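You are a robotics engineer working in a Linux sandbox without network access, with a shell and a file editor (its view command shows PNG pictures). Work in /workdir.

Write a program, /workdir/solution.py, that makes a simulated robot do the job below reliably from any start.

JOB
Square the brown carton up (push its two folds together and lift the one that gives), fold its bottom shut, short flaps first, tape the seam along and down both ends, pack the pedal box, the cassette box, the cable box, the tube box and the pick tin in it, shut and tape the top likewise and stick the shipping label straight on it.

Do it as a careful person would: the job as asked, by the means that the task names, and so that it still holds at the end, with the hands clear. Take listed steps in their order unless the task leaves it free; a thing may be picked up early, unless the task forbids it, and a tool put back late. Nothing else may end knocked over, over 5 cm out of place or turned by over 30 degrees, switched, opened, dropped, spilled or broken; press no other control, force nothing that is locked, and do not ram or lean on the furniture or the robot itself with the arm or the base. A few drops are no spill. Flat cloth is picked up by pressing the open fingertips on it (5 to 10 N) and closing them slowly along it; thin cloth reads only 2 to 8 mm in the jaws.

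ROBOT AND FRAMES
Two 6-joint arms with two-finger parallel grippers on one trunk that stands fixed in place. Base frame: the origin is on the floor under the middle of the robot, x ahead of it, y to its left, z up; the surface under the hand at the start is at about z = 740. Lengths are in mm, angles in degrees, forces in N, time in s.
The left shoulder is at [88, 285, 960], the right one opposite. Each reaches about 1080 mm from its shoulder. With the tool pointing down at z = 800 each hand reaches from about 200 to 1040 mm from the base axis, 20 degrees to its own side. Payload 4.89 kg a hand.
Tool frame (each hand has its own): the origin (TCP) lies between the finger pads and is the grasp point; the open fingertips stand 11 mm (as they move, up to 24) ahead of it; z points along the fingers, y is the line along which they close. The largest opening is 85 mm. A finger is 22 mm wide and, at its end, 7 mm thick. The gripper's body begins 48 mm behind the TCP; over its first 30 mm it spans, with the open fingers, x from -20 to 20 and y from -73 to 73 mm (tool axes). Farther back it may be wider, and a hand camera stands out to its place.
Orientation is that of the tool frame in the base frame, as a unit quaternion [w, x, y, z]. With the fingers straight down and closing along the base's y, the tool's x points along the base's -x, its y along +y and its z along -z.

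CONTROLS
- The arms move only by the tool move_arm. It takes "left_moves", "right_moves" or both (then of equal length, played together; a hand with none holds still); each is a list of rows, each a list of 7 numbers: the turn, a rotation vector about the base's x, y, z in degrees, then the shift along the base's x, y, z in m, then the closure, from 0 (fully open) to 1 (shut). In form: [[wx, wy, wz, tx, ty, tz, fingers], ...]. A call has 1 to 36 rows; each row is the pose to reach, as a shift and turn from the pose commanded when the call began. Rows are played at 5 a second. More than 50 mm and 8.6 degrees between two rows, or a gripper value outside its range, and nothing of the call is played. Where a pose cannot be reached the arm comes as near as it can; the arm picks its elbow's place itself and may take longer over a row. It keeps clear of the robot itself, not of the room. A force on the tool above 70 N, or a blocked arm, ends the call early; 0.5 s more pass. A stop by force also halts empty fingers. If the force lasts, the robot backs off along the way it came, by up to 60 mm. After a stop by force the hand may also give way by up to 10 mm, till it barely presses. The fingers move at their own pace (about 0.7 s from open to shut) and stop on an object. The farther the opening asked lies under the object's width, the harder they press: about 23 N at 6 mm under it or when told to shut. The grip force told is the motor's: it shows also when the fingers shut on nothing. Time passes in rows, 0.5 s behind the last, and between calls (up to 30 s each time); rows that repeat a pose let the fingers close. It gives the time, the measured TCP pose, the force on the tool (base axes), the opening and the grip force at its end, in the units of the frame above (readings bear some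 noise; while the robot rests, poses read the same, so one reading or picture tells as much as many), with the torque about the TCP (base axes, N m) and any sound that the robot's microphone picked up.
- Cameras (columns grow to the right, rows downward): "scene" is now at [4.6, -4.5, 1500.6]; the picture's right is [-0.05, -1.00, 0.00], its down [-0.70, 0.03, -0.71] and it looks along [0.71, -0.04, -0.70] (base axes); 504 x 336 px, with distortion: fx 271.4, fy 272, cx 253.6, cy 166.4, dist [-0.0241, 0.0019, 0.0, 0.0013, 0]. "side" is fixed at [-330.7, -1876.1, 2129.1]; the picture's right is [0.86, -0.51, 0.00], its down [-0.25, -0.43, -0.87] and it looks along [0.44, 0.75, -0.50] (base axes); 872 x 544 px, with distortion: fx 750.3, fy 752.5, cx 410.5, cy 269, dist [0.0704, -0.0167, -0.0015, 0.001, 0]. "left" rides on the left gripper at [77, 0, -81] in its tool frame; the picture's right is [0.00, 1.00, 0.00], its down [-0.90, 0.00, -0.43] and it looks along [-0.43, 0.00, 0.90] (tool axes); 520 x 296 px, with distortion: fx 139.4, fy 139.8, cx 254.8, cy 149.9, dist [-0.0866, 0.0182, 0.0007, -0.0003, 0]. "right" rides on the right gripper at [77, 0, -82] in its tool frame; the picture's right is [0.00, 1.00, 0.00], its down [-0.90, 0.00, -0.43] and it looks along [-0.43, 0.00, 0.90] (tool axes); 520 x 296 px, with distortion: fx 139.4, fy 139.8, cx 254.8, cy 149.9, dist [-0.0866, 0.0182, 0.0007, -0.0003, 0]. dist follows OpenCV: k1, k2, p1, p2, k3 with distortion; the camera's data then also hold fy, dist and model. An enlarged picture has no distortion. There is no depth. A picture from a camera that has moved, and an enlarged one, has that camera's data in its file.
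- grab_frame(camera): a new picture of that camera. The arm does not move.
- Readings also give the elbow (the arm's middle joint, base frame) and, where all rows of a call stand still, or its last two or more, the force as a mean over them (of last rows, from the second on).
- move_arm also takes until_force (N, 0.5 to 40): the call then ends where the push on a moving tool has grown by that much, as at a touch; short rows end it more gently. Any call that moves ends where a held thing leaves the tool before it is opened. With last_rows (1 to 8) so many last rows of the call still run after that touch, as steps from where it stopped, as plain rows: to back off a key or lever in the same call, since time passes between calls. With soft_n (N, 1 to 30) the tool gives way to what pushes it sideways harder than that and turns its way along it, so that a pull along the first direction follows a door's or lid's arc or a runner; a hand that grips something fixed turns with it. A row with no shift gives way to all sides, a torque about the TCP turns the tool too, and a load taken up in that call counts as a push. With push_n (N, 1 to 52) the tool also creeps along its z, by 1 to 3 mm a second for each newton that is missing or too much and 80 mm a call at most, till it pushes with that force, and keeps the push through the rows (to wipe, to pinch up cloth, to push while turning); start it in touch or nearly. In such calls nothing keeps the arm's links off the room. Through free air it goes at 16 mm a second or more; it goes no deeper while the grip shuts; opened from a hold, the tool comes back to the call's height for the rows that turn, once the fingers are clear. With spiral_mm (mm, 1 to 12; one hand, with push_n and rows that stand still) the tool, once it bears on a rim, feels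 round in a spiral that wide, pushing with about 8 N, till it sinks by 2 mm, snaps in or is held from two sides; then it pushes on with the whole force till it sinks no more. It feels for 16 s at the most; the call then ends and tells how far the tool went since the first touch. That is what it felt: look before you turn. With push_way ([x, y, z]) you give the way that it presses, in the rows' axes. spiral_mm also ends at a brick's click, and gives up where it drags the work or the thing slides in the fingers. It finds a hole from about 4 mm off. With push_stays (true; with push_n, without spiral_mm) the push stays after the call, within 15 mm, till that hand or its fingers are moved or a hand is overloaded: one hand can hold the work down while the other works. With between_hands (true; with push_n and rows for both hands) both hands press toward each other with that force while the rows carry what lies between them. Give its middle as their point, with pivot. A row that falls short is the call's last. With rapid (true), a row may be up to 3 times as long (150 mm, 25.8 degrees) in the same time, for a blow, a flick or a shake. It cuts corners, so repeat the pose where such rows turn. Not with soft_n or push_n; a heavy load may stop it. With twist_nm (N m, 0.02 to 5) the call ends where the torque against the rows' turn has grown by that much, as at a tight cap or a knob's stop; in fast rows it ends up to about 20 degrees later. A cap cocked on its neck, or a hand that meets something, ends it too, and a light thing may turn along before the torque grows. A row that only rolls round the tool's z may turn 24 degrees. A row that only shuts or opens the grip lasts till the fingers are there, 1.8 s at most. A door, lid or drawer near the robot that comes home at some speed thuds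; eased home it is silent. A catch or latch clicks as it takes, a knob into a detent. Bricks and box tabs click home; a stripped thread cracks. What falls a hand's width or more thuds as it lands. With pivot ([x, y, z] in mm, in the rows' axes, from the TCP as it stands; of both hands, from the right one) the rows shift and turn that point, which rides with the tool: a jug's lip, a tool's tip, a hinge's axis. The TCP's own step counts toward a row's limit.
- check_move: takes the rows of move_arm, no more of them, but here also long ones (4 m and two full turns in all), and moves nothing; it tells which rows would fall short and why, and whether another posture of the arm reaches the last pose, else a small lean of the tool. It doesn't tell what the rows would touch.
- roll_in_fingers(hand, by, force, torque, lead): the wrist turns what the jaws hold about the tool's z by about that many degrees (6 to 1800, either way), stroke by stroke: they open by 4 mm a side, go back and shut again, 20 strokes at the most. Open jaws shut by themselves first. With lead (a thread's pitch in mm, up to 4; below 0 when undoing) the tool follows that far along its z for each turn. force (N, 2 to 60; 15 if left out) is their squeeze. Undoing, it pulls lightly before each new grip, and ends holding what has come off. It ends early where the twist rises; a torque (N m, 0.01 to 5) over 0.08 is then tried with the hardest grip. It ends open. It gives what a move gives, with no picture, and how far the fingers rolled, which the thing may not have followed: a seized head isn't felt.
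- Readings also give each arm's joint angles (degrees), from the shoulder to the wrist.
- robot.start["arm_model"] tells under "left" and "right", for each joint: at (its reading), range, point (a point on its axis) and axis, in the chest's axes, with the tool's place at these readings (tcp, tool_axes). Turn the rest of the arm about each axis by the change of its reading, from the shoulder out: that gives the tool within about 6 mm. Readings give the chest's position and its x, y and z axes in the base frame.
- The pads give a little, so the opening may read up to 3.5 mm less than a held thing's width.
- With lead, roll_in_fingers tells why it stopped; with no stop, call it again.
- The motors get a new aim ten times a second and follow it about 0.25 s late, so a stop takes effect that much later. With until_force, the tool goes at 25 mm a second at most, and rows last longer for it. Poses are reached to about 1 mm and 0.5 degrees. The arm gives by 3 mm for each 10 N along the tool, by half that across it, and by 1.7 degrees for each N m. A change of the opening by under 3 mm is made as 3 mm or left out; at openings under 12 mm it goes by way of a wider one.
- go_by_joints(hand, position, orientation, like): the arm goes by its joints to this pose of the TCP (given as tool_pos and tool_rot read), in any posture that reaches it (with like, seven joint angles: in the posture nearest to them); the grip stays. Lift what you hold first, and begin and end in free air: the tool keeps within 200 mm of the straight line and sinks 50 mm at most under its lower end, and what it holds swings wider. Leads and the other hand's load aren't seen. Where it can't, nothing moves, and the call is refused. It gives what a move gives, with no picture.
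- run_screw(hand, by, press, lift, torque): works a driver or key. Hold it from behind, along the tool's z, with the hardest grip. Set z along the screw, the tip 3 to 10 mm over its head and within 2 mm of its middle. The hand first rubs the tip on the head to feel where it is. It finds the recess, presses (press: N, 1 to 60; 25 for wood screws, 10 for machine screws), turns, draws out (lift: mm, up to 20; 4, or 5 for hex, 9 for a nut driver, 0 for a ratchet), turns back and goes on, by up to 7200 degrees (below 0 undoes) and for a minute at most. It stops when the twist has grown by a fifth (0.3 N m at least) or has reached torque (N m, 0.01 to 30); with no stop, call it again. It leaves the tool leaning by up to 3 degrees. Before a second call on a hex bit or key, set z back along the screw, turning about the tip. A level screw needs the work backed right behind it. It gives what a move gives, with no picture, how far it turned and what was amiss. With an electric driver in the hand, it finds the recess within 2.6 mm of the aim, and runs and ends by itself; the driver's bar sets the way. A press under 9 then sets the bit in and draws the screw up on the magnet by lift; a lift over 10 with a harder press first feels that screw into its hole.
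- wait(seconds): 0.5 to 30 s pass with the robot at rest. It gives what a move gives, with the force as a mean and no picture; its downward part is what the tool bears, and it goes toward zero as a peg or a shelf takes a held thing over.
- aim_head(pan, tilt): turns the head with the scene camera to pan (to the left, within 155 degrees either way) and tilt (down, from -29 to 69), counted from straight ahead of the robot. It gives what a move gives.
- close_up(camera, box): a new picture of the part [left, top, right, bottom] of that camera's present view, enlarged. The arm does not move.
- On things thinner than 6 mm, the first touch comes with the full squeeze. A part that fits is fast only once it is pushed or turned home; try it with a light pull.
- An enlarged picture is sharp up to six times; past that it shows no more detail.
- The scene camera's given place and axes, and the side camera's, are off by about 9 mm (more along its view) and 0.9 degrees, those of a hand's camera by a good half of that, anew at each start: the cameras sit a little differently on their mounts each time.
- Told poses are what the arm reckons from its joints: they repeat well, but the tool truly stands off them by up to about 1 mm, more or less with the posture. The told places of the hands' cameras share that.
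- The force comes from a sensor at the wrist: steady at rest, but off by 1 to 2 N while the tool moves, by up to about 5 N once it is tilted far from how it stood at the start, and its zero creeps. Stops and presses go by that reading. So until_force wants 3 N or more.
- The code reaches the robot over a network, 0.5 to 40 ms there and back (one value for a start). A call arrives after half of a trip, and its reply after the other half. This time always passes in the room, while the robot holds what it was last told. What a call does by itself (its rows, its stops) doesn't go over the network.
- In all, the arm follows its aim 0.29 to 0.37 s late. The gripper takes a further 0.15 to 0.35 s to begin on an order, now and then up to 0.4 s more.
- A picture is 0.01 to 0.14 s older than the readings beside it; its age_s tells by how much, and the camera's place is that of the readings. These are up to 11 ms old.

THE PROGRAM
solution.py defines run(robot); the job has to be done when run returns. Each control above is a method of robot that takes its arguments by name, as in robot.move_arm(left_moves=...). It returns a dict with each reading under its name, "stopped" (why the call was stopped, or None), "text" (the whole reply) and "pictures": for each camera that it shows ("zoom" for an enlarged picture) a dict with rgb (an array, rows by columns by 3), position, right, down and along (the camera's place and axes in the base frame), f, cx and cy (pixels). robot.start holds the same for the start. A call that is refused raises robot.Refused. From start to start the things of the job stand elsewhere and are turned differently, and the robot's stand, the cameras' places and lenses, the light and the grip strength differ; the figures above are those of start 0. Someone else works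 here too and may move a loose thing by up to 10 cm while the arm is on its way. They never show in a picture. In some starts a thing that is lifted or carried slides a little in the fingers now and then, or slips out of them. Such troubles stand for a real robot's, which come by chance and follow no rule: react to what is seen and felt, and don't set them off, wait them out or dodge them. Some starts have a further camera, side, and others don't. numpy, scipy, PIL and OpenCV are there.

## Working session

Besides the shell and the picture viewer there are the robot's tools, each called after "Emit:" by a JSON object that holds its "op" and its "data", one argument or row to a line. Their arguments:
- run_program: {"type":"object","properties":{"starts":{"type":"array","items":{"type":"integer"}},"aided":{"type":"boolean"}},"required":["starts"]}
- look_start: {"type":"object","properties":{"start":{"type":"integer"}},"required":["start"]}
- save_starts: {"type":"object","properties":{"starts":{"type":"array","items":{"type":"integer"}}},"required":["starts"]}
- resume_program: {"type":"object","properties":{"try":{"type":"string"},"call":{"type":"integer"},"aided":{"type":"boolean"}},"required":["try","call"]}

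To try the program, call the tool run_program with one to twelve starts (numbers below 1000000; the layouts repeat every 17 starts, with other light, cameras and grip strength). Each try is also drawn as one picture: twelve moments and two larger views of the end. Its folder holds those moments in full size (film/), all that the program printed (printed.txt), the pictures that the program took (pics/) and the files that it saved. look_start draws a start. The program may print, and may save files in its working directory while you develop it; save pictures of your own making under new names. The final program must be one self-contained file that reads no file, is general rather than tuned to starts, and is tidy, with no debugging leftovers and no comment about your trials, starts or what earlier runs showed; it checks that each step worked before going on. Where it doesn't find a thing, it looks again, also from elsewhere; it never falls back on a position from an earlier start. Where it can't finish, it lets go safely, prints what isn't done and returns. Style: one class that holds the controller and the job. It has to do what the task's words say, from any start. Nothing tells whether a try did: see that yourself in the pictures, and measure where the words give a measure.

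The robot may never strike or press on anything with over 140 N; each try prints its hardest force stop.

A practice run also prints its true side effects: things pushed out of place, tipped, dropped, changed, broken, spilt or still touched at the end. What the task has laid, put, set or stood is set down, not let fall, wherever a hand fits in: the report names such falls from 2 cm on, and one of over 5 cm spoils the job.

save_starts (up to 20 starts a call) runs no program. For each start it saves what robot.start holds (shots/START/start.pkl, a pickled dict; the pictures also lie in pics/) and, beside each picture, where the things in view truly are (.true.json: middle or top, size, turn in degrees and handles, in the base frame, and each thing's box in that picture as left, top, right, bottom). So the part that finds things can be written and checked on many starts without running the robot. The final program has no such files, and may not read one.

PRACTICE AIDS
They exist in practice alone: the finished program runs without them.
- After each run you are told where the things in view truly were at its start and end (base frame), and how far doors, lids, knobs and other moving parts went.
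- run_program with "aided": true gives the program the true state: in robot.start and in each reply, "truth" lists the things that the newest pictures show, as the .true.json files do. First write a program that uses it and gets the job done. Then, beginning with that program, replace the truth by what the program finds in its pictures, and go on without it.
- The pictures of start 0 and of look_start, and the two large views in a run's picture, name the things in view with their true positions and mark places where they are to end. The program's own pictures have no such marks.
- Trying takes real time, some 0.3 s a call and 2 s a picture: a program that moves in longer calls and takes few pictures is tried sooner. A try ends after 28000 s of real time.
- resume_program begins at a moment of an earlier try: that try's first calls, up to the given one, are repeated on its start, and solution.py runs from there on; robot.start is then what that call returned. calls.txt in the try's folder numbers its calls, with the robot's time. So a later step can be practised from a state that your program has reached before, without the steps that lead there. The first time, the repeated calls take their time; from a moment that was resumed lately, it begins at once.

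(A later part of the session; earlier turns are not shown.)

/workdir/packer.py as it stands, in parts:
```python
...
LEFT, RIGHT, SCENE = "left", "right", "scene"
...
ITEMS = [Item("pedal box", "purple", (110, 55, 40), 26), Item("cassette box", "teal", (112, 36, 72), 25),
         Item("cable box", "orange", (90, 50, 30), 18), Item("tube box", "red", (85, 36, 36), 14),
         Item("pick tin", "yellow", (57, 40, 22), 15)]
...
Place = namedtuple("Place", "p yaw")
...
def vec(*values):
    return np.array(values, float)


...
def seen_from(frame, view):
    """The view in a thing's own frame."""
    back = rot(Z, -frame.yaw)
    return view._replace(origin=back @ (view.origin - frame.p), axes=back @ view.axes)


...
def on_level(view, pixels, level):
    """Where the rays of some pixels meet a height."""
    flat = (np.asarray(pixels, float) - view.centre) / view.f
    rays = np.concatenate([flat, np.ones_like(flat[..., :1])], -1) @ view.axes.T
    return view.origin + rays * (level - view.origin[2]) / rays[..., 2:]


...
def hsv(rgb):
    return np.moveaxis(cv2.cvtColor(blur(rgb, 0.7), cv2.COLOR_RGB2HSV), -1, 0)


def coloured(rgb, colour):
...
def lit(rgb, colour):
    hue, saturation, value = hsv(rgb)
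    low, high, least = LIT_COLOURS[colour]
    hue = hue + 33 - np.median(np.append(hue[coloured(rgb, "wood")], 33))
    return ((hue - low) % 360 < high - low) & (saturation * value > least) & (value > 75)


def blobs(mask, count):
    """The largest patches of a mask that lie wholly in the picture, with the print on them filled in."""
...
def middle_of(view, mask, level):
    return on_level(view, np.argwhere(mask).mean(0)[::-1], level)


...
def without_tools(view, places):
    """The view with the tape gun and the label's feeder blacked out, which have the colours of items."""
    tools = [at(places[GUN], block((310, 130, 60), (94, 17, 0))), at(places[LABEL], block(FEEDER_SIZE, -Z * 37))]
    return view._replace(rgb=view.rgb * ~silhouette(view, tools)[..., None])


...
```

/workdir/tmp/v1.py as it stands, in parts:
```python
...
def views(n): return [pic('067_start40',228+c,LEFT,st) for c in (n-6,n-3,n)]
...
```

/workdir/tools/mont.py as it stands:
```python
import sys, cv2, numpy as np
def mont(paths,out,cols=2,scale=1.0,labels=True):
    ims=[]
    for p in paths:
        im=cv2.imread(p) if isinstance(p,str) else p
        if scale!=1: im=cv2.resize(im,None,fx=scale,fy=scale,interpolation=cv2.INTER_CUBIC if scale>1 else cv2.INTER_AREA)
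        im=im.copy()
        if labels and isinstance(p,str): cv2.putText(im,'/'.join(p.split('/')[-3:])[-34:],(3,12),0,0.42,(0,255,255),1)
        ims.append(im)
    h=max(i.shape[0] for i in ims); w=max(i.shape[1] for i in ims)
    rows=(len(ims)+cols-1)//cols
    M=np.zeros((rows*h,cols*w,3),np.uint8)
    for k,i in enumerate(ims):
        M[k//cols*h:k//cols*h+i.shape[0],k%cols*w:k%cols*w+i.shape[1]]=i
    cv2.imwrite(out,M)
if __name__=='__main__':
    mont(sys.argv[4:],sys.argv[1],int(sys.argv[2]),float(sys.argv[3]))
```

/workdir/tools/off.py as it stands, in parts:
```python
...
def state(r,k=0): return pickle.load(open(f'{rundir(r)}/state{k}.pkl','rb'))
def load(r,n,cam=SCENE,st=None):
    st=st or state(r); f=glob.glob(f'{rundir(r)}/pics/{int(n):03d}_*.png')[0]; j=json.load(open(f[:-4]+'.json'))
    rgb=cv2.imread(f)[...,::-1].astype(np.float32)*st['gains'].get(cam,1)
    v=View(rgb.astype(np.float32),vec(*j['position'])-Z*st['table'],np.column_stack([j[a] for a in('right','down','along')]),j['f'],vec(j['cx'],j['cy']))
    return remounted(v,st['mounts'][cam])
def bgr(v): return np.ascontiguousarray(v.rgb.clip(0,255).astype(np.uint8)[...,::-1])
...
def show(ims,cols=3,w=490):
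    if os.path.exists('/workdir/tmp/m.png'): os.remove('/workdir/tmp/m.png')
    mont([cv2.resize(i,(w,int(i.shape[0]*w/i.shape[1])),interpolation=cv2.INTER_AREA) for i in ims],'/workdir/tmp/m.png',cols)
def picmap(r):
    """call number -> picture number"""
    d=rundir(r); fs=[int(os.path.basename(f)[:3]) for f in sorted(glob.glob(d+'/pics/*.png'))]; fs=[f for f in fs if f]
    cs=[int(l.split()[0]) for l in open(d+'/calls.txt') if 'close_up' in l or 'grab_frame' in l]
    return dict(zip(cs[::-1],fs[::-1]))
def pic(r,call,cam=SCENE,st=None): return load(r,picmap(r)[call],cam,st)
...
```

```bash
cd /workdir
cat tools/off.py; cat dev.py; ls runs/092_start57 | head -30; cat runs/092_start57/notes.txt | cut -c1-220 | tail -60
```

```text
import sys,json,pickle,glob,os; sys.path[:0]=['/workdir','/workdir/tools']
from packer import *
import packer
from mont import mont
np.set_printoptions(precision=1,suppress=True,linewidth=200)
def rundir(r): return glob.glob(f'/workdir/runs/{r}*')[0]
def state(r,k=0): return pickle.load(open(f'{rundir(r)}/state{k}.pkl','rb'))
def load(r,n,cam=SCENE,st=None):
    st=st or state(r); f=glob.glob(f'{rundir(r)}/pics/{int(n):03d}_*.png')[0]; j=json.load(open(f[:-4]+'.json'))
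    rgb=cv2.imread(f)[...,::-1].astype(np.float32)*st['gains'].get(cam,1)
    v=View(rgb.astype(np.float32),vec(*j['position'])-Z*st['table'],np.column_stack([j[a] for a in('right','down','along')]),j['f'],vec(j['cx'],j['cy']))
    return remounted(v,st['mounts'][cam])
def bgr(v): return np.ascontiguousarray(v.rgb.clip(0,255).astype(np.uint8)[...,::-1])
def dots(im,v,pts,c=(0,255,0)):
    for p in project(v,np.reshape(pts,(-1,3))): cv2.circle(im,(int(p[0]*8),int(p[1]*8)),6,c,-1,cv2.LINE_AA,3)
    return im
def show(ims,cols=3,w=490):
    if os.path.exists('/workdir/tmp/m.png'): os.remove('/workdir/tmp/m.png')
    mont([cv2.resize(i,(w,int(i.shape[0]*w/i.shape[1])),interpolation=cv2.INTER_AREA) for i in ims],'/workdir/tmp/m.png',cols)
def picmap(r):
    """call number -> picture number"""
    d=rundir(r); fs=[int(os.path.basename(f)[:3]) for f in sorted(glob.glob(d+'/pics/*.png'))]; fs=[f for f in fs if f]
    cs=[int(l.split()[0]) for l in open(d+'/calls.txt') if 'close_up' in l or 'grab_frame' in l]
    return dict(zip(cs[::-1],fs[::-1]))
def pic(r,call,cam=SCENE,st=None): return load(r,picmap(r)[call],cam,st)
def logged(r,word): return [int(l[1:l.index(']')]) for l in open(rundir(r)+('/notes.txt' if os.path.exists(rundir(r)+'/notes.txt') else '/printed.txt')) if l.startswith('[') and word in l]
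import time, pickle, traceback
import packer
from packer import *
np.set_printoptions(precision=1, suppress=True, linewidth=220)
def fmt(v):
    if isinstance(v,(float,np.floating)): return f'{v:.2f}' if abs(v)<2 else f'{v:.1f}'
    if isinstance(v,Place): return f'({v.p[0]:.0f},{v.p[1]:.0f},{v.yaw:.1f})'
    if isinstance(v,(tuple,list)): return '('+' '.join(fmt(x) for x in v)+')'
    return str(v)
class Dev(CartonPacker):
    verbose=False
    def __init__(s, robot):
        s.T={}; s.n=0; s.t0=time.time(); s.collect(robot.start); s.fmax=0; super().__init__(robot)
    def collect(s,r):
        for t in r.get('truth') or []: s.T[t['name'].replace('brown carton ','')]=dict(t,stamp=s.n)
    def call(s,control,**a):
        s.n+=1; r=super().call(control,**a); s.collect(r)
        side='left hand' in (r.get('stopped') or '') and 'left the tool' in r['stopped'] and LEFT not in s.loads
        if r.get('stopped') and 'by as much as was asked' not in r['stopped'] and not side: print(f'[{s.n}] STOP',r['stopped'][:150])
        if control=='move_arm' and 'short' in r['text']: print(f'[{s.n}] SHORT',[l[:200] for l in r['text'].split('\n') if 'short' in l])
        h=[l for l in r['text'].split('\n') if 'heard' in l and 'rip' not in l]
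        if h: (s.note if 'snap' in h[0] else s.log)(h[0][:80])
        if r.get('stopped') and 'left the tool' in r['stopped'] and s.loads and not side:
            s.log('SLIP',[l.name for l in s.loads.values()],[s.pose(k).p for k in s.loads],'since',r['t']-s.gripped)
        if not s.loads and 't' in r: s.gripped=r['t']
        if s.trace and control=='move_arm': s.snap()
        return r
    trace=None
    def snap(s):
        cam,p,span=s.trace; n=s.n; s.T0=dict(s.T); v=s.look(cam,p,span); cv2.imwrite(f'tr_{n:03d}.png',v.rgb[...,::-1].clip(0,255)); s.n=n
        new={k:t for k,t in s.T.items() if t['stamp']>n}
        t=new.get('inside'); fl=' '.join(f"{k.replace(' flap','').replace('bottom','b').replace('top','t')}={t['now']:.0f}" for k,t in sorted(new.items()) if 'flap' in k and abs(t['now'])>3)
        s.log('F',s.force(LEFT),s.force(RIGHT),t and (vec(*t['top'][:2]),t['yaw']),fl)
        for t in new.values(): t['stamp']=n
    def note(s,*a):
        line=' '.join([f"[{s.n}] t={s.state['t']:.0f}",*map(fmt,a)])
        print(line,file=open('notes.txt','a'))
        if s.verbose and a[0]!='glance': print(line)
    def log(s,*a): print(f"[{s.n}] t={s.state['t']:.0f}",*map(fmt,a))
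    def true(s,k,key='centre'): return vec(*s.T[k][key])-Z*s.table
    def true_flat(s):
        t=s.T['inside']; return Place(vec(*t['top'][:2],0)+rot(Z,t['yaw']+90)@vec(45,-75,0),t['yaw']+90)
    def true_gun(s):
        t=s.T['red tape gun']; return Place(vec(*t['handles'][0])-Z*s.table,t['yaw'])
    def glance(s,name,*a,**k):
        sight=s.sights[name]; fits=[]
        def spy(view,p):
            f=sight.spot(view,p); fits.append(f); return f
        s.sights[name]=sight._replace(spot=spy)
        try: r=super().glance(name,*a,**k)
        finally: s.sights[name]=sight
        s.note('glance',name,*([fits[-1].place,fits[-1].fit] if fits[-1] else []))
        s.misses+=r is None
        if (r is None and s.misses<6 and not (name==LABEL and s.level)) or (name in s.watch): s.log('see' if r else 'MISS',name,*([fits[-1].place,fits[-1].fit] if fits[-1] else []))
        return r
    watch=(); misses=0
    def play(s,first=0,last=99):
        for k,(name,step) in enumerate(s.steps()):
            if first<=k<=last:
                try: step()
                except Exception:
                    s.log('FAILED',k,traceback.format_exc()[-500:]); return False
                s.note('DONE',k,name,f'real {time.time()-s.t0:.0f}',*([s.wall()] if s.T else []))
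                pickle.dump({a:getattr(s,a,None) for a in KEEP},open(f'state{k}.pkl','wb'))
        s.log('ALL DONE'); return True
    def push_folds(s,flat,*a):
        if s.T: s.note('flat err',err(flat,s.true_flat()))
        return super().push_folds(flat,*a)
    def check_grip_on_gun(s):
        g=super().check_grip_on_gun(); s.note('gun grip',s.first_hub,g.p-gun_grip().p,angle_between(g,gun_grip())); return g
    def inspect(s,point):
        old=dict(s.boxes); super().inspect(point)
        for k,b in s.boxes.items():
            if b is not old.get(k): s.note('inspect',k,b.p,b.size,rotvec(b.R))
    def drift(s,place):
        seen=s.glance(CARTON)
        return seen and ((seen.p-place.p)@rot(Z,place.yaw),seen.yaw-place.yaw)
    def calibrate(s):
        super().calibrate(); s.note('mounts',np.concatenate(list(s.mounts.values())))
    def wall(s):
        k=max(('left wall','right wall','back wall'),key=lambda k:s.T.get(k,{'stamp':-1})['stamp']); t=s.T.get(k)
        return t and ('wall',t['now'] if k!='back wall' else 180-t['now'])
    def restore(s,run,k):
        for a,v in pickle.load(open(f'/workdir/runs/{run}/state{k}.pkl','rb')).items(): setattr(s,a,v)
KEEP='boxes table aim lenses gains mounts places level height hold work_spot turning_spot gun_home'.split()
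def err(a,b,period=360): return f"({(a.p-b.p)[0]:.1f},{(a.p-b.p)[1]:.1f},{wrap(a.yaw-b.yaw,period):.1f})"

class Dropper(Dev):
    """emulates slips: drops[name]=share of the way from the tray to the entry (>1: on the way down)"""
    drops={}
    def stow(s,item,grasp):
        if item.name in s.drops:
            share=s.drops.pop(item.name); _,box,goal=best_slot(grasp,[b for b in s.boxes.values() if abs(b.p[0])<78 and abs(b.p[1])<114])
            a=s.aim[LEFT]; e=placed(s.places[CARTON],raised(goal,OVER_FLAPS+grasp.grip.p[2]))._replace(opening=a.opening)
            s.loads.pop(LEFT); way=[between(a,e,k) for k in np.linspace(0,1,12)[1:]]+[e]*3
            k=int(share*11); way=[w._replace(opening=OPEN if i>=k-2 else a.opening) for i,w in enumerate(way)]
            s.go(LEFT,*way); raise RuntimeError('emulated drop of '+item.name)
        super().stow(item,grasp)
    def inspect(s,point):
        n=s.n; super().inspect(point); c=s.places[CARTON]; S=getattr(s,'S',[]); s.S=S; truth={}
        for it in ITEMS:
            t=s.T.get(it.name)
            if t and t['stamp']>n:
                truth[it.name]=tr=((vec(*t['centre'])-Z*s.table-c.p)@rot(Z,c.yaw),t['size'],round(wrap(t['yaw']-c.yaw,180)),t['tilt'])
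                s.note('   true',it.name,*tr)
        S.append((s.n,c,truth)); pickle.dump(S,open('inspections.pkl','wb'))
    def packing(s,items=ITEMS):
        for item in items:
            try: s.attempt(s.pack_item,item,iter([s.pick]+4*[s.retrieve]),tries=4)
            except RuntimeError as e: s.log('FAILED',item.name,e); s.release(LEFT); continue
            b=s.boxes[item.name]; s.log('packed',item.name,b.p,b.size)
calls.txt
film
film.png
notes.txt
pics
printed.txt
solution.py
state0.pkl
state1.pkl
state2.pkl
[72] t=54 glance flat carton (694,16,3.4) 0.86
[74] t=57 glance flat carton (694,17,3.4) 0.98
[74] t=57 flat err (-2.7,-0.2,1.4)
[100] t=110 glance carton (709,-13,50.0) 0.74
[100] t=110 DONE 1 square the carton up real 137 (wall 89.4)
[101] t=110 glance carton (708,-12,49.5) 0.71
[103] t=119 glance carton (709,-12,49.6) 0.76
[107] t=125 glance carton (709,-13,50.0) 0.74
[111] t=136 glance carton (710,-13,49.9) 0.79
[121] t=160 glance carton (704,-15,53.7) 0.71
[121] t=160 DONE 2 fold the bottom shut real 198 (wall 87.4)
[122] t=160 glance tape gun (412,-212,89.8) 0.99
[124] t=165 glance tape gun
[127] t=170 glance tape gun
[129] t=170 glance tape gun (414,-218,90.8) 0.99
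[136] t=187 glance tape gun (414,-223,90.8) 1.00
[138] t=191 glance tape gun (404,-164,98.5) 0.72
[141] t=196 glance tape gun (411,-209,90.9) 0.77
[143] t=200 glance tape gun (404,-171,95.4) 0.78
[146] t=205 glance tape gun (408,-141,-101.0) 0.61
[148] t=209 glance tape gun (411,-214,90.8) 0.88
[151] t=214 glance tape gun (413,-217,94.0) 0.86
[153] t=218 glance tape gun (412,-204,92.6) 0.85
[156] t=223 glance tape gun (413,-211,91.7) 0.92
[163] t=240 glance tape gun (408,-168,94.0) 0.87
[165] t=244 glance tape gun (408,-206,90.9) 0.92
[168] t=249 glance tape gun (411,-211,89.2) 0.86
[170] t=253 glance tape gun (403,-163,94.9) 0.81
[173] t=258 glance tape gun (410,40,-117.3) 0.35
[175] t=258 glance tape gun (360,25,-95.2) 0.88
[177] t=263 glance tape gun
[180] t=270 glance tape gun (357,-75,75.9) 0.65
[182] t=274 glance tape gun (362,1,-90.2) 0.87
[185] t=279 glance tape gun (406,-200,89.4) 0.69
[189] t=283 glance tape gun
[191] t=283 glance tape gun (414,-224,91.9) 0.99
[193] t=288 glance tape gun (412,-208,92.9) 0.81
[196] t=292 glance tape gun (413,-214,92.1) 0.81
[198] t=297 glance tape gun
[201] t=301 glance tape gun
[203] t=301 glance tape gun (353,-76,81.5) 0.68
[205] t=306 glance tape gun (392,-114,99.4) 0.66
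[208] t=311 glance tape gun (411,-228,99.3) 0.82
[210] t=315 glance tape gun
[213] t=320 glance tape gun (415,-218,93.7) 0.89
[217] t=324 glance tape gun (413,-221,91.7) 0.99
[219] t=328 glance tape gun
[222] t=333 glance tape gun (415,-245,92.8) 0.75
[224] t=337 glance tape gun (413,-207,92.8) 0.80
[227] t=342 glance tape gun (413,-229,93.8) 0.99
[229] t=346 glance tape gun (413,-217,91.8) 1.00
[232] t=351 glance tape gun (411,-213,88.6) 1.00
[234] t=355 glance tape gun
[237] t=360 glance tape gun
[239] t=360 glance tape gun (355,-77,76.1) 0.67
[243] t=364 glance tape gun (411,-220,90.9) 0.67
[245] t=368 glance tape gun
[248] t=373 glance tape gun (405,-173,93.9) 0.97
[250] t=377 glance tape gun (399,-156,95.9) 0.53
[253] t=382 glance tape gun (411,-177,92.7) 0.82
```

```bash
cd /workdir && head -22 runs/092_start57/notes.txt | cut -c1-200; cat runs/092_start57/printed.txt | cut -c1-200 | head -30; python3 -c "
import sys; sys.path.insert(0,'tools')
from off import *
r='092_start57'
pm=picmap(r); print(sorted(pm)[:30])
ims=[bgr(pic(r,c)) for c in (sorted(pm)[1],sorted(pm)[2],sorted(pm)[3],122,124,129)]
show(ims,3,490)
"
```

```text
[7] t=6 glance tape gun (609,-346,5.8) 0.87
[9] t=6 glance label (708,-541,26.0) 0.94
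[11] t=6 glance pedal box (858,453,-86.4) 0.96
[13] t=6 glance cassette box (765,452,-88.8) 0.95
[15] t=6 glance cable box (663,457,-83.6) 0.98
[17] t=6 glance tube box (830,336,-0.4) 0.80
[19] t=6 glance pick tin (680,336,6.7) 0.93
[39] t=22 glance label (707,-541,26.5) 0.94
[40] t=22 glance pedal box (858,452,-86.2) 0.96
[41] t=22 glance cassette box (765,452,-88.8) 0.95
[42] t=22 glance cable box (664,457,-83.8) 0.98
[43] t=22 glance tube box (830,336,-0.3) 0.80
[44] t=22 glance pick tin (680,336,6.4) 0.93
[44] t=22 mounts [-0.9  8.6 20.8 -0.4 -0.1 -0.7 -4.8 -0.7  6.5 -0.3  0.2  0.2  3.2  1.6 12.5 -0.2  0.   0.3]
[46] t=22 glance flat carton (665,-2,20.0) 0.88
[47] t=22 glance tape gun (594,-334,6.9) 0.92
[48] t=22 glance label (696,-520,27.5) 0.99
[54] t=37 DONE 0 look the table over real 49 (wall 2.0)
[56] t=37 glance tape gun (593,-334,6.6) 0.92
[57] t=37 glance label (697,-521,27.5) 0.98
[59] t=37 glance tape gun (593,-334,6.6) 0.91
[60] t=37 glance label (697,-520,27.0) 0.98
[64] t=42 MISS flat carton (609,-35,0.1) 0.13
[88] STOP stopped in row 3 (right hand): the held thing left the tool; the commanded pose is now the measured one
[124] t=165 MISS tape gun
[127] t=170 MISS tape gun
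Trying again: the tape gun's handle is not in the fingers.
Trying again: the tape gun's handle is not in the fingers.
[173] t=258 MISS tape gun (410,40,-117.3) 0.35
[177] t=263 MISS tape gun
Trying again: the tape gun does not stay in its place.
Trying again: the tape gun does not stay in its place.
Trying again: the tape gun does not stay in its place.
[256] t=392 FAILED 3 ce))
    ~~~~~~~~~~~~~~~~^^^^^^^^^^^^^^^^
  File "/workdir/tmp/gundev.py", line 27, in grip_handle
    (GUN in s.fallen) and s.log('grip slant',np.degrees(np.arccos(-grip.R[2,2]))); super().grip_handle(grip)
                                                                                   ~~~~~~~~~~~~~~~~~~~^^^^^^
  File "/workdir/packer.py", line 1549, in grip_handle
    raise RuntimeError("the tape gun's handle is not in the fingers")
RuntimeError: the tape gun's handle is not in the fingers

[4, 5, 6, 7, 8, 9, 10, 11, 12, 13, 14, 15, 16, 17, 18, 19, 20, 21, 23, 24, 25, 26, 28, 29, 30, 31, 33, 34, 35, 36]
```

View /workdir/tmp/m.png

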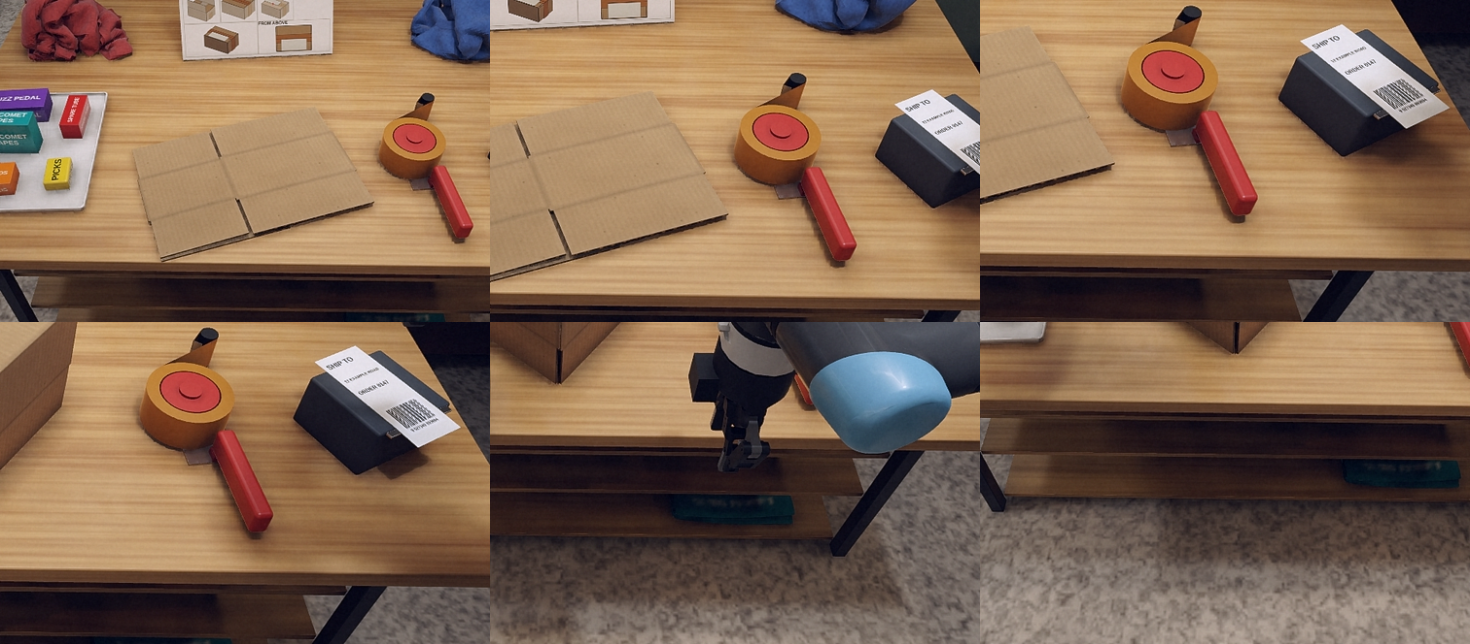

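```bash
cd /workdir && python3 -c "
import sys; sys.path.insert(0,'tools')
from off import *
r='092_start57'
ims=[]
for c in (122,129,136):
    v=pic(r,c); im=bgr(v); m=coloured(v.rgb,'red'); im[m]=(0,255,0); ims.append(im)
    h,s,val=hsv(v.rgb)
    for b in blobs(m,6): print(c,b.sum(),np.median(h[b]),np.median(s[b]),np.median(val[b]),middle_of(v,b,29))
show(ims,3,490)
print(state(r)['gains'])
"; cat runs/092_start55/notes.txt | grep -n "inspect" | cut -c1-200; cat runs/092_start55/printed.txt | cut -c1-200 | head -30
```

```text
122 3292 11.155489 0.7007651 132.72894 [ 596.1 -333.5   29. ]
122 1941 0.9333297 0.6510819 193.79845 [ 740.8 -304.6   29. ]
122 1811 348.14368 0.42739886 37.156788 [ 409.6 -194.5   29. ]
122 815 340.7973 0.43796128 34.70118 [ 404.  -100.3   29. ]
122 301 348.60068 0.4606192 36.756844 [ 451.1 -246.2   29. ]
122 162 340.16357 0.47019297 30.344967 [ 451.3 -133.5   29. ]
129 1728 344.98535 0.42559966 37.16469 [ 407.8 -188.3   29. ]
129 849 7.798034 0.44579786 47.337826 [364.9  21.6  29. ]
129 407 7.8007984 0.4561845 47.61144 [347.6   0.8  29. ]
129 300 345.28864 0.45784497 32.58748 [ 451.4 -149.5   29. ]
129 291 341.26483 0.4551873 38.502884 [451.2 143.1  29. ]
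136 1955 347.76773 0.4278834 38.151367 [ 407.8 -194.5   29. ]
136 295 6.7995977 0.4500204 47.43026 [347.9 -12.4  29. ]
136 195 342.99496 0.4414859 37.284283 [ 450.8 -236.1   29. ]
136 169 8.498058 0.4450406 48.054775 [ 350.2 -152.8   29. ]
136 149 347.53732 0.44305015 34.20339 [ 451.4 -135.3   29. ]
136 129 8.029203 0.43426973 51.65835 [ 625.1 -549.8   29. ]
{'scene': array([1.4, 1.4, 1.5], dtype=float32), 'left': array([0.9, 0.9, 1.1], dtype=float32), 'right': array([1. , 1. , 1.1], dtype=float32)}
62:[278] t=460 inspect pedal box [ 6.6 58.4 27.5] (110 55 40) [ 0.   0.  -0.2]
67:[305] t=498 inspect pedal box [ 6.7 58.2 26.8] (110 55 40) [  0.    0.  179.5]
68:[305] t=498 inspect cassette box [  6.7 -78.7  42.8] (112 36 72) [ 0.   0.  -0.2]
73:[332] t=536 inspect cassette box [  6.7 -78.8  42.7] (112 36 72) [  0.   0. 180.]
74:[332] t=536 inspect cable box [ 6.1 63.3 59.2] (90 50 30) [0.  0.  1.9]
79:[359] t=577 inspect pedal box [  7.   13.1 230.9] (110 55 40) [  -0.    -0.  -179.5]
80:[359] t=577 inspect cassette box [  7.  -78.8  42.5] (112 36 72) [  0.    0.  179.9]
81:[359] t=577 inspect cable box [ 5.8 63.2 58.6] (90 50 30) [0.  0.  1.6]
82:[359] t=577 inspect tube box [-23.3   2.4 177.6] (36 85 36) [ 0.   0.  -0.5]
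84:[378] t=606 inspect pedal box [  7.1  12.9 229.6] (110 55 40) [  -0.    -0.  -179.2]
85:[378] t=606 inspect cassette box [  6.9 -79.3  42.3] (112 36 72) [  -0.    -0.  -179.9]
86:[378] t=606 inspect cable box [ 5.7 63.  61. ] (90 50 30) [  -0.    -0.  -178.1]
87:[387] t=622 inspect pedal box [ 6.6 58.8 24.4] (110 55 40) [0.  0.  0.1]
88:[387] t=622 inspect cassette box [  6.7 -79.5  41.8] (112 36 72) [0.  0.  0.2]
89:[414] t=652 inspect pick tin [297.4 254.7  13.2] (57 40 22) [  0.    0.  123.9]
90:[423] t=662 inspect cable box [  90.  -260.    57.5] (90 50 30) [-12.6   4.7  12.3]
91:[432] t=671 inspect pick tin [295.8 254.8  15.2] (57 40 22) [  0.   0. 126.]
93:[467] t=709 inspect pedal box [  7.6  12.9 227.7] (110 55 40) [  0.    0.  179.8]
94:[467] t=709 inspect cassette box [  6.8 -79.   42.5] (112 36 72) [  -0.    -0.  -179.9]
95:[476] t=725 inspect cassette box [  7.3 -79.3  42.1] (112 36 72) [  -0.    -0.  -179.6]
96:[503] t=758 inspect pick tin [297.4 255.   13. ] (57 40 22) [  0.    0.  123.2]
97:[512] t=766 inspect cable box [  82.  -215.6   41.8] (30 90 50) [ 25.5 -21.5 105.9]
98:[521] t=777 inspect pick tin [293.8 254.1  18.7] (57 40 22) [  0.    0.  123.3]
100:[556] t=815 inspect pedal box [  6.5  12.9 231.8] (110 55 40) [  -0.    -0.  -179.2]
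101:[556] t=815 inspect cassette box [  7.1 -78.7  42.5] (112 36 72) [0. 0. 0.]
102:[556] t=815 inspect cable box [ 5.3 63.9 60.8] (90 50 30) [0. 0. 2.]
103:[565] t=830 inspect cassette box [  6.9 -78.7  42. ] (112 36 72) [0.  0.  0.6]
104:[592] t=862 inspect pick tin [296.6 256.5  13.8] (57 40 22) [  0.    0.  123.8]
105:[601] t=872 inspect cable box [  80.4 -220.1   36.3] (30 90 50) [ 29.2 -15.   98.4]
106:[610] t=882 inspect pick tin [293.3 255.3  18.1] (57 40 22) [  0.    0.  123.6]
108:[645] t=919 inspect pedal box [ 6.7 58.6 24.6] (110 55 40) [ 0.  0. -0.]
109:[645] t=919 inspect cassette box [  7.  -79.2  42.1] (112 36 72) [  0.   0. 180.]
110:[645] t=919 inspect cable box [ 5.6 63.9 59.8] (90 50 30) [0.  0.  1.4]
111:[654] t=933 inspect pedal box [ 6.5 59.3 23.6] (110 55 40) [0.  0.  0.3]
112:[654] t=933 inspect cassette box [  7.2 -79.   42.3] (112 36 72) [  -0.    -0.  -179.4]
113:[681] t=964 inspect pick tin [296.9 255.8  13.7] (57 40 22) [  0.    0.  124.4]
114:[690] t=973 inspect cable box [ 97.4 -44.  304.9] (50 30 90) [ 0.   0.  20.4]
115:[699] t=984 inspect pick tin [295.8 256.   14.2] (57 40 22) [  0.    0.  124.3]
[253] t=421 MISS pedal box
Trying again: the tube box does not lie well in the carton.
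Trying again: the tube box is nowhere to be seen.
Trying again: the tube box is nowhere to be seen.
Trying again: the tube box is nowhere to be seen.
[717] t=1001 FAILED 5 
  File "/workdir/packer.py", line 1075, in attempt
    return step(*arguments)
  File "/workdir/packer.py", line 1874, in pack_item
    grasp = next(ways_to_take)(item)
  File "/workdir/packer.py", line 1837, in retrieve
    carton, box = self.places[CARTON], self.locate(item)
                                       ~~~~~~~~~~~^^^^^^
  File "/workdir/packer.py", line 1833, in locate
    raise RuntimeError(f"the {item.name} is nowhere to be seen")
RuntimeError: the tube box is nowhere to be seen
```

View /workdir/tmp/m.png

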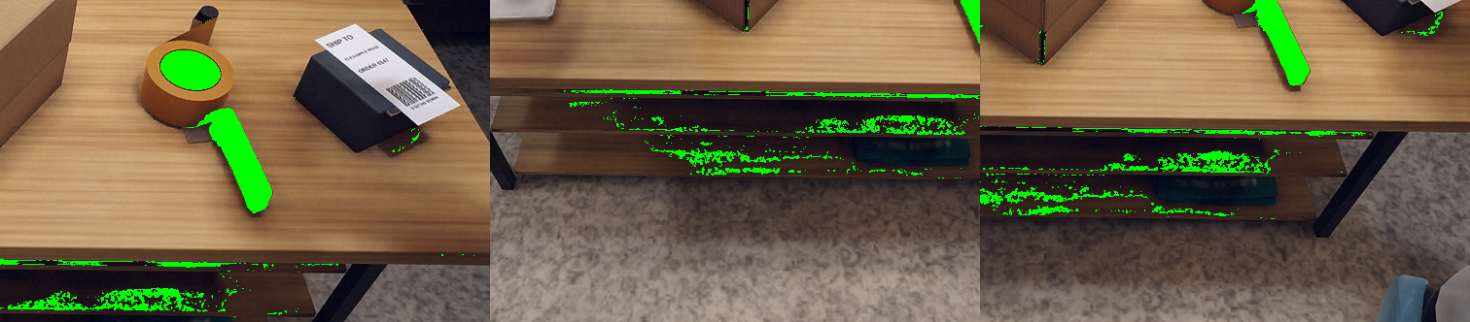

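```bash
cd /workdir && sed -n 348,362p runs/092_start55/calls.txt | cut -c1-100; grep -n "inspect" runs/092_start58/notes.txt | head -24 | cut -c1-160;  python3 -c "
import sys; sys.path.insert(0,'tools')
from off import *
ims=[]
for r,c0 in (('092_start55',359),):
  st=state(r,4)
  for c in (c0-6,c0-3,c0):
    v=pic(r,c,LEFT,st); ims.append(bgr(v))
  for c in (c0-6,c0-3,c0):
    v=pic(r,c,LEFT,st); im=bgr(v)
    for col,cc in (('red',(0,255,0)),('purple',(255,255,0)),('orange',(255,0,0))): im[lit(v.rgb,col)]=cc
    ims.append(im)
show(ims,3,490)
"
```

```text
348 566.5 s move_arm
349 568.2 s move_arm
350 569.7 s move_arm
351 571.7 s move_arm
352 571.7 s grab_frame
353 571.8 s close_up
354 573.3 s move_arm
355 573.3 s grab_frame
356 573.4 s close_up
357 576.7 s move_arm
358 576.7 s grab_frame
359 576.8 s close_up
360 584.9 s move_arm
361 588.8 s move_arm
362 590.4 s move_arm
68:[293] t=479 inspect pedal box [ 6.7 58.4 25.9] (110 55 40) [ 0.   0.  -0.6]
73:[320] t=517 inspect pedal box [10.1 55.1 25.7] (110 55 40) [ 0.   0.  -0.6]
74:[320] t=517 inspect cassette box [  6.3 -80.4  41.8] (112 36 72) [0.  0.  0.4]
79:[347] t=556 inspect cassette box [  3.1 -77.2  41.6] (112 36 72) [  -0.    -0.  -179.7]
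80:[347] t=556 inspect cable box [ 5.4 62.5 60.5] (90 50 30) [0.  0.  0.3]
85:[374] t=595 inspect pedal box [  5.8  -0.9 281.1] (110 55 40) [ 0.   0.  63.4]
86:[374] t=595 inspect cassette box [  2.8 -77.7  41.7] (112 36 72) [0.  0.  0.2]
87:[374] t=595 inspect cable box [ 4.8 62.5 60.6] (90 50 30) [ 0.   0.  -0.7]
88:[374] t=595 inspect tube box [-22.    3.2 177. ] (85 36 36) [ 0.   0.  91.2]
90:[393] t=622 inspect cassette box [  2.8 -77.9  41.1] (112 36 72) [  -0.    -0.  -179.7]
91:[393] t=622 inspect cable box [ 4.7 62.5 59.7] (90 50 30) [0.  0.  0.5]
92:[402] t=634 inspect cassette box [  2.7 -78.   41.6] (112 36 72) [  -0.    -0.  -179.9]
93:[429] t=665 inspect pick tin [146.5 195.6  14.3] (57 40 22) [  0.    0.  131.8]
94:[438] t=673 inspect cable box [ 206.2 -310.4   71.2] (30 90 50) [-26.9  27.1 131.9]
95:[447] t=683 inspect pick tin [146.7 195.2  15. ] (57 40 22) [  0.    0.  -47.9]
97:[482] t=720 inspect pedal box [ 10.5  14.7 206.8] (40 110 55) [ 0.   0.  91.2]
98:[482] t=720 inspect cassette box [  2.9 -77.9  41.6] (112 36 72) [  -0.   -0. -180.]
99:[482] t=720 inspect cable box [ 3.9 62.1 61.9] (90 50 30) [0.  0.  0.2]
100:[491] t=735 inspect pedal box [ 7.  58.6 23.1] (110 55 40) [ 0.   0.  -0.3]
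101:[491] t=735 inspect cassette box [  2.7 -78.2  40.8] (112 36 72) [0.  0.  0.1]
102:[491] t=735 inspect cable box [  8.4  28.9 133. ] (30 90 50) [ 18.3 -14.9  89. ]
103:[518] t=766 inspect pick tin [146.2 195.2  15. ] (57 40 22) [  0.    0.  -47.6]
104:[527] t=774 inspect cable box [ 223.  -352.   -11.4] (30 90 50) [  0.    0.  142.2]
105:[536] t=784 inspect pick tin [146.6 195.4  15.2] (57 40 22) [  0.    0.  132.4]
```

View /workdir/tmp/m.png

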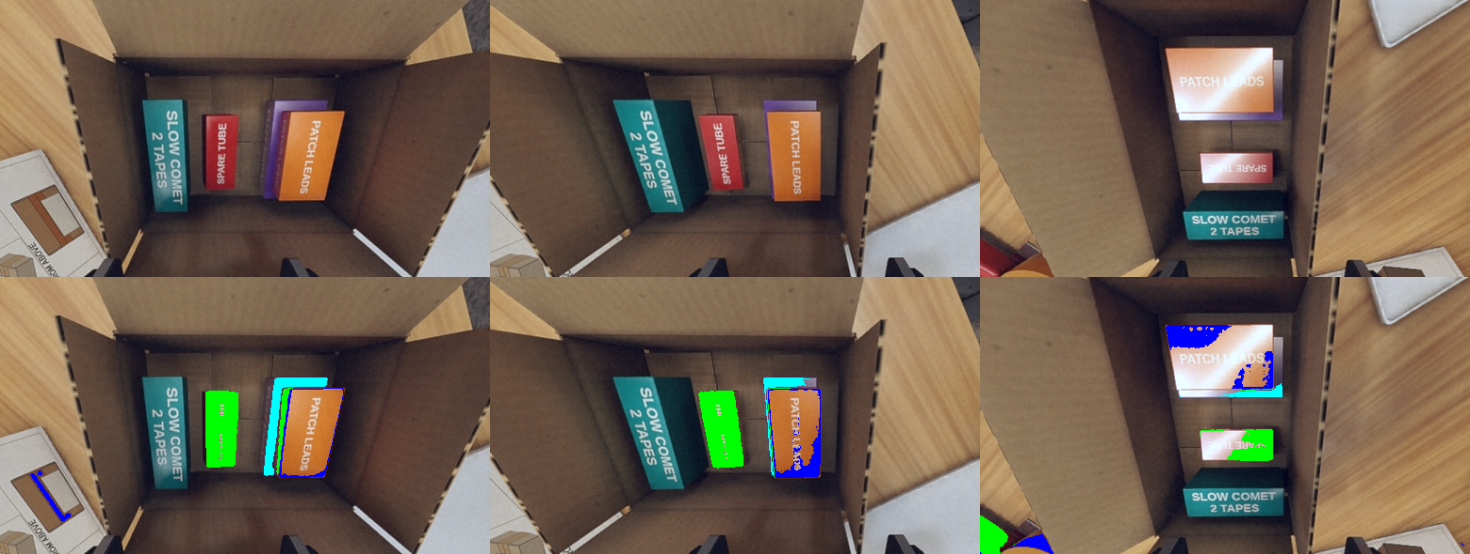

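```bash
cd /workdir && grep -l "inspect" runs/*/notes.txt | while read f; do echo -n "$f:$(grep ' inspect ' $f | cut -d' ' -f1 | sort -u | wc -l) "; done; echo; ls runs/*/inspections.pkl; ls tools; nproc
```

```text
runs/067_start40/notes.txt:36 runs/068_start40/notes.txt:12 runs/069_start40/notes.txt:27 runs/070_start40/notes.txt:2 runs/071_start40/notes.txt:2 runs/072_start43/notes.txt:5 runs/072_start45/notes.txt:8 runs/072_start46/notes.txt:5 runs/072_start47/notes.txt:5 runs/072_start49/notes.txt:9 runs/072_start50/notes.txt:5 runs/092_start51/notes.txt:7 runs/092_start55/notes.txt:24 runs/092_start56/notes.txt:11 runs/092_start58/notes.txt:25 runs/092_start60/notes.txt:5 
runs/068_start40/inspections.pkl
runs/069_start40/inspections.pkl
runs/070_start40/inspections.pkl
runs/071_start40/inspections.pkl
build.sh
dry.py
ed.py
gunfit.py
insp.py
last.sh
layouts.py
mont.py
off.py
verify.py
2
```

```bash
cd /workdir && cat tools/insp.py; cat > tools/inspset.py <<'EOF'
"""collect inspections over the carton: (run, call, views in carton frame, expected boxes or truth)"""
from off import *
import re
out=[]
for d in sorted(glob.glob('/workdir/runs/*/notes.txt')):
    r=d.split('/')[-2]; L=open(d).read().split('\n')
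    if not any(' inspect ' in l for l in L) or r.startswith('067'): continue
    sts=sorted(glob.glob(f'/workdir/runs/{r}/state*.pkl'))
    st=pickle.load(open(([s for s in sts if 'state4' in s] or sts or ['/workdir/runs/066_start40/state4.pkl'])[0],'rb'))
    pm=picmap(r); carton=None; done=set()
    truth={n:(c,t) for n,c,t in pickle.load(open(f'/workdir/runs/{r}/inspections.pkl','rb'))} if os.path.exists(f'/workdir/runs/{r}/inspections.pkl') else {}
    for l in L:
        m=re.match(r'\[(\d+)\].* glance carton \((-?\d+),(-?\d+),([-\d.]+)\) ([\d.]+)',l)
        if m and float(m[5])>.5: carton=Place(vec(float(m[2]),float(m[3]),0),float(m[4]))
        m=re.match(r'\[(\d+)\].* inspect ',l)
        if m and int(m[1]) not in done:
            n=int(m[1]); done.add(n); c=truth[n][0] if n in truth else carton
            try: views=[seen_from(c,without_tools(load(r,pm[k],LEFT,st),st['places'])) for k in (n-6,n-3,n)]
            except Exception as e: print(r,n,'skip',repr(e)); continue
            over=np.linalg.norm(on_level(views[0],vec(*views[0].rgb.shape[1::-1])/2,30)[:2])
            out.append(dict(run=r,n=n,views=[v._replace(rgb=v.rgb.astype(np.float16)) for v in views],truth=truth.get(n,(0,None))[1],off=over))
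print([(o['run'][:3]+o['run'][-2:],o['n'],round(o['off'])) for o in out])
pickle.dump(out,open('/workdir/tmp/inspset.pkl','wb'))
EOF
cd tools && python3 inspset.py; ls -la ../tmp/inspset.pkl
```

```text
import sys,time; sys.path.insert(0,'tools')
from off import *
def sets(r,st,base=0):
    f=f'tmp/I_{r}.pkl'
    if not os.path.exists(f):
        out=[]
        for n,c,truth in pickle.load(open(rundir(r)+'/inspections.pkl','rb')):
            out.append((n,[seen_from(c,without_tools(pic(r,base+k,LEFT,st),st['places'])) for k in (n-6,n-3,n)],truth))
        pickle.dump([(n,[v._replace(rgb=v.rgb.astype(np.float16)) for v in V],t) for n,V,t in out],open(f,'wb'))
    return [(n,[v._replace(rgb=v.rgb.astype(np.float32)) for v in V],t) for n,V,t in pickle.load(open(f,'rb'))]
def report(n,V,truth):
    for it in ITEMS:
        t=time.time(); f=spot_in_space(V,it); tr=truth.get(it.name)
        if f and tr: b=f.place; print(n,it.name,tr[0],tr[2:],'err',b.p-tr[0],b.size,rotvec(b.R),round(f.fit,2),round(time.time()-t,1))
        elif tr and np.all(abs(tr[0])<114): print(n,it.name,'MISSED')
def masks(V):
    ims=[]
    for v in V:
        im=bgr(v)
        for it in ITEMS:
            for m in blobs(lit(v.rgb,it.colour),4):
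                cs=cv2.findContours(m.astype(np.uint8),cv2.RETR_LIST,cv2.CHAIN_APPROX_NONE)[0]; cv2.drawContours(im,cs,-1,dict(purple=(255,0,255),teal=(255,255,0),orange=(0,255,0),red=(0,0,255),yellow=(0,255,255))[it.colour],1)
        ims.append(im)
    return ims
068_start40 25 skip KeyError(19)
068_start40 51 skip KeyError(45)
068_start40 77 skip KeyError(71)
068_start40 103 skip KeyError(97)
068_start40 118 skip KeyError(112)
068_start40 127 skip KeyError(121)
068_start40 136 skip KeyError(130)
068_start40 153 skip KeyError(147)
068_start40 162 skip KeyError(156)
068_start40 171 skip KeyError(165)
068_start40 188 skip KeyError(182)
068_start40 197 skip KeyError(191)
069_start40 39 skip KeyError(33)
069_start40 67 skip KeyError(61)
069_start40 95 skip KeyError(89)
069_start40 135 skip KeyError(129)
069_start40 144 skip KeyError(138)
069_start40 153 skip KeyError(147)
069_start40 174 skip KeyError(168)
069_start40 200 skip KeyError(194)
069_start40 217 skip KeyError(211)
069_start40 234 skip KeyError(228)
069_start40 272 skip KeyError(269)
069_start40 281 skip KeyError(275)
069_start40 305 skip KeyError(299)
069_start40 332 skip KeyError(326)
069_start40 341 skip KeyError(335)
069_start40 350 skip KeyError(344)
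069_start40 387 skip KeyError(384)
069_start40 396 skip KeyError(390)
069_start40 446 skip KeyError(440)
069_start40 463 skip KeyError(457)
069_start40 472 skip KeyError(466)
070_start40 21 skip KeyError(15)
070_start40 30 skip KeyError(24)
071_start40 23 skip KeyError(17)
071_start40 59 skip KeyError(53)
[('06940', 263, 64), ('06940', 378, 364), ('06940', 425, 44), ('06940', 500, 205), ('06940', 509, 211), ('06940', 530, 29), ('07243', 251, 12), ('07243', 278, 11), ('07243', 305, 11), ('07243', 332, 11), ('07243', 359, 12), ('07245', 284, 10), ('07245', 311, 10), ('07245', 338, 11), ('07245', 362, 11), ('07245', 371, 312), ('07245', 380, 319), ('07245', 401, 11), ('07245', 428, 11), ('07246', 281, 9), ('07246', 308, 11), ('07246', 335, 11), ('07246', 362, 18), ('07246', 389, 10), ('07247', 272, 14), ('07247', 299, 10), ('07247', 326, 10), ('07247', 353, 10), ('07247', 380, 10), ('07249', 260, 11), ('07249', 287, 10), ('07249', 312, 12), ('07249', 321, 111), ('07249', 330, 398), ('07249', 339, 407), ('07249', 360, 11), ('07249', 387, 10), ('07249', 414, 11), ('07250', 258, 13), ('07250', 285, 12), ('07250', 312, 10), ('07250', 339, 11), ('07250', 366, 12), ('09251', 261, 172), ('09251', 270, 178), ('09251', 291, 10), ('09251', 318, 12), ('09251', 345, 10), ('09251', 372, 12), ('09251', 399, 11), ('09255', 278, 11), ('09255', 305, 10), ('09255', 332, 11), ('09255', 359, 10), ('09255', 378, 11), ('09255', 387, 20), ('09255', 414, 445), ('09255', 423, 276), ('09255', 432, 261), ('09255', 467, 12), ('09255', 476, 19), ('09255', 503, 445), ('09255', 512, 277), ('09255', 521, 261), ('09255', 556, 11), ('09255', 565, 20), ('09255', 592, 445), ('09255', 601, 276), ('09255', 610, 260), ('09255', 645, 11), ('09255', 654, 19), ('09255', 681, 446), ('09255', 690, 275), ('09255', 699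, 262), ('09256', 264, 408), ('09256', 273, 411), ('09256', 294, 16), ('09256', 321, 10), ('09256', 346, 12), ('09256', 355, 118), ('09256', 364, 391), ('09256', 373, 394), ('09256', 394, 14), ('09256', 421, 15), ('09256', 448, 16), ('09258', 293, 11), ('09258', 320, 16), ('09258', 347, 11), ('09258', 374, 10), ('09258', 393, 10), ('09258', 402, 13), ('09258', 429, 233), ('09258', 438, 276), ('09258', 447, 261), ('09258', 482, 10), ('09258', 491, 12), ('09258', 518, 234), ('09258', 527, 277), ('09258', 536, 260), ('09258', 571, 11), ('09258', 580, 14), ('09258', 598, 339), ('09258', 607, 234), ('09258', 616, 277), ('09258', 625, 261), ('09258', 660, 11), ('09258', 669, 14), ('09258', 696, 234), ('09258', 705, 277), ('09258', 714, 261), ('09260', 246, 10), ('09260', 273, 11), ('09260', 300, 11), ('09260', 327, 10), ('09260', 354, 11)]
-rw-r--r-- 1 agent agent 317895961 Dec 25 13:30 ../tmp/inspset.pkl
```

```bash
cd /workdir && ls tmp/I_*; grep " inspect " runs/092_start60/notes.txt | tail -9 | cut -c1-120; grep " inspect " runs/072_start47/notes.txt | tail -5 | cut -c1-120; cat > tmp/col.py <<'EOF'
import sys; sys.path.insert(0,'/workdir/tools')
from off import *
S=[s for s in pickle.load(open('/workdir/tmp/inspset.pkl','rb')) if not s['run'].startswith('069')]
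last={}
for s in S:
    if s['off']<25 and (s['run'][-2:] not in('55','58') or s['n']<380): last[s['run']]=s
ims=[]
for r,s in last.items():
    V=[v._replace(rgb=v.rgb.astype(np.float32)) for v in s['views']]
    for k in (0,2):
        v=V[k]; im=bgr(v)
        for it in ITEMS:
            for m in blobs(lit(v.rgb,it.colour),4):
                cs=cv2.findContours(m.astype(np.uint8),cv2.RETR_LIST,cv2.CHAIN_APPROX_NONE)[0]; cv2.drawContours(im,cs,-1,dict(purple=(255,0,255),teal=(255,255,0),orange=(0,255,0),red=(0,0,255),yellow=(0,255,255))[it.colour],2)
        h,w=im.shape[:2]; im=im[:,w//2-h*6//10:w//2+h*6//10].copy(); cv2.putText(im,r[-2:],(5,25),0,.9,(255,255,255),2); ims.append(im)
show(ims,6,245)
EOF
python3 tmp/col.py
```

```text
tmp/I_068_start40.pkl
[300] t=478 inspect cassette box [  5.8 -80.2  41.3] (112 36 72) [0. 0. 0.]
[300] t=478 inspect cable box [ 14.4 -17.5   7.6] (90 50 30) [0.  0.  1.1]
[327] t=518 inspect pedal box [ 3.6 63.2 26.2] (110 55 40) [0.  0.  1.5]
[327] t=518 inspect cassette box [  5.3 -79.8  41.3] (112 36 72) [0.  0.  0.5]
[327] t=518 inspect tube box [  6.2 -20.1  53.9] (85 36 36) [0. 0. 1.]
[354] t=556 inspect pedal box [ 3.8 63.3 25.8] (110 55 40) [0.  0.  1.8]
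[354] t=556 inspect cassette box [  5.4 -79.9  42. ] (112 36 72) [0.  0.  0.7]
[354] t=556 inspect tube box [  6.3 -20.4  54.2] (85 36 36) [0.  0.  0.9]
[354] t=556 inspect pick tin [ 8.6 62.5 56.3] (57 40 22) [  0.    0.  179.9]
[353] t=555 inspect tube box [ 6.7 61.3 64.3] (36 85 36) [ 0.   0.  89.7] 0.86
[380] t=597 inspect pedal box [ 2.7 61.2 25.4] (110 55 40) [0. 0. 1.] 0.60
[380] t=597 inspect cassette box [  4.  -78.4  42.4] (112 36 72) [  -0.    -0.  -179.4] 1.00
[380] t=597 inspect tube box [ 5.2 61.5 64.3] (85 36 36) [  -0.    -0.  -179.3] 0.87
[380] t=597 inspect pick tin [  6.3 -20.1  46.6] (57 40 22) [  0.    0.  179.5] 1.00
```

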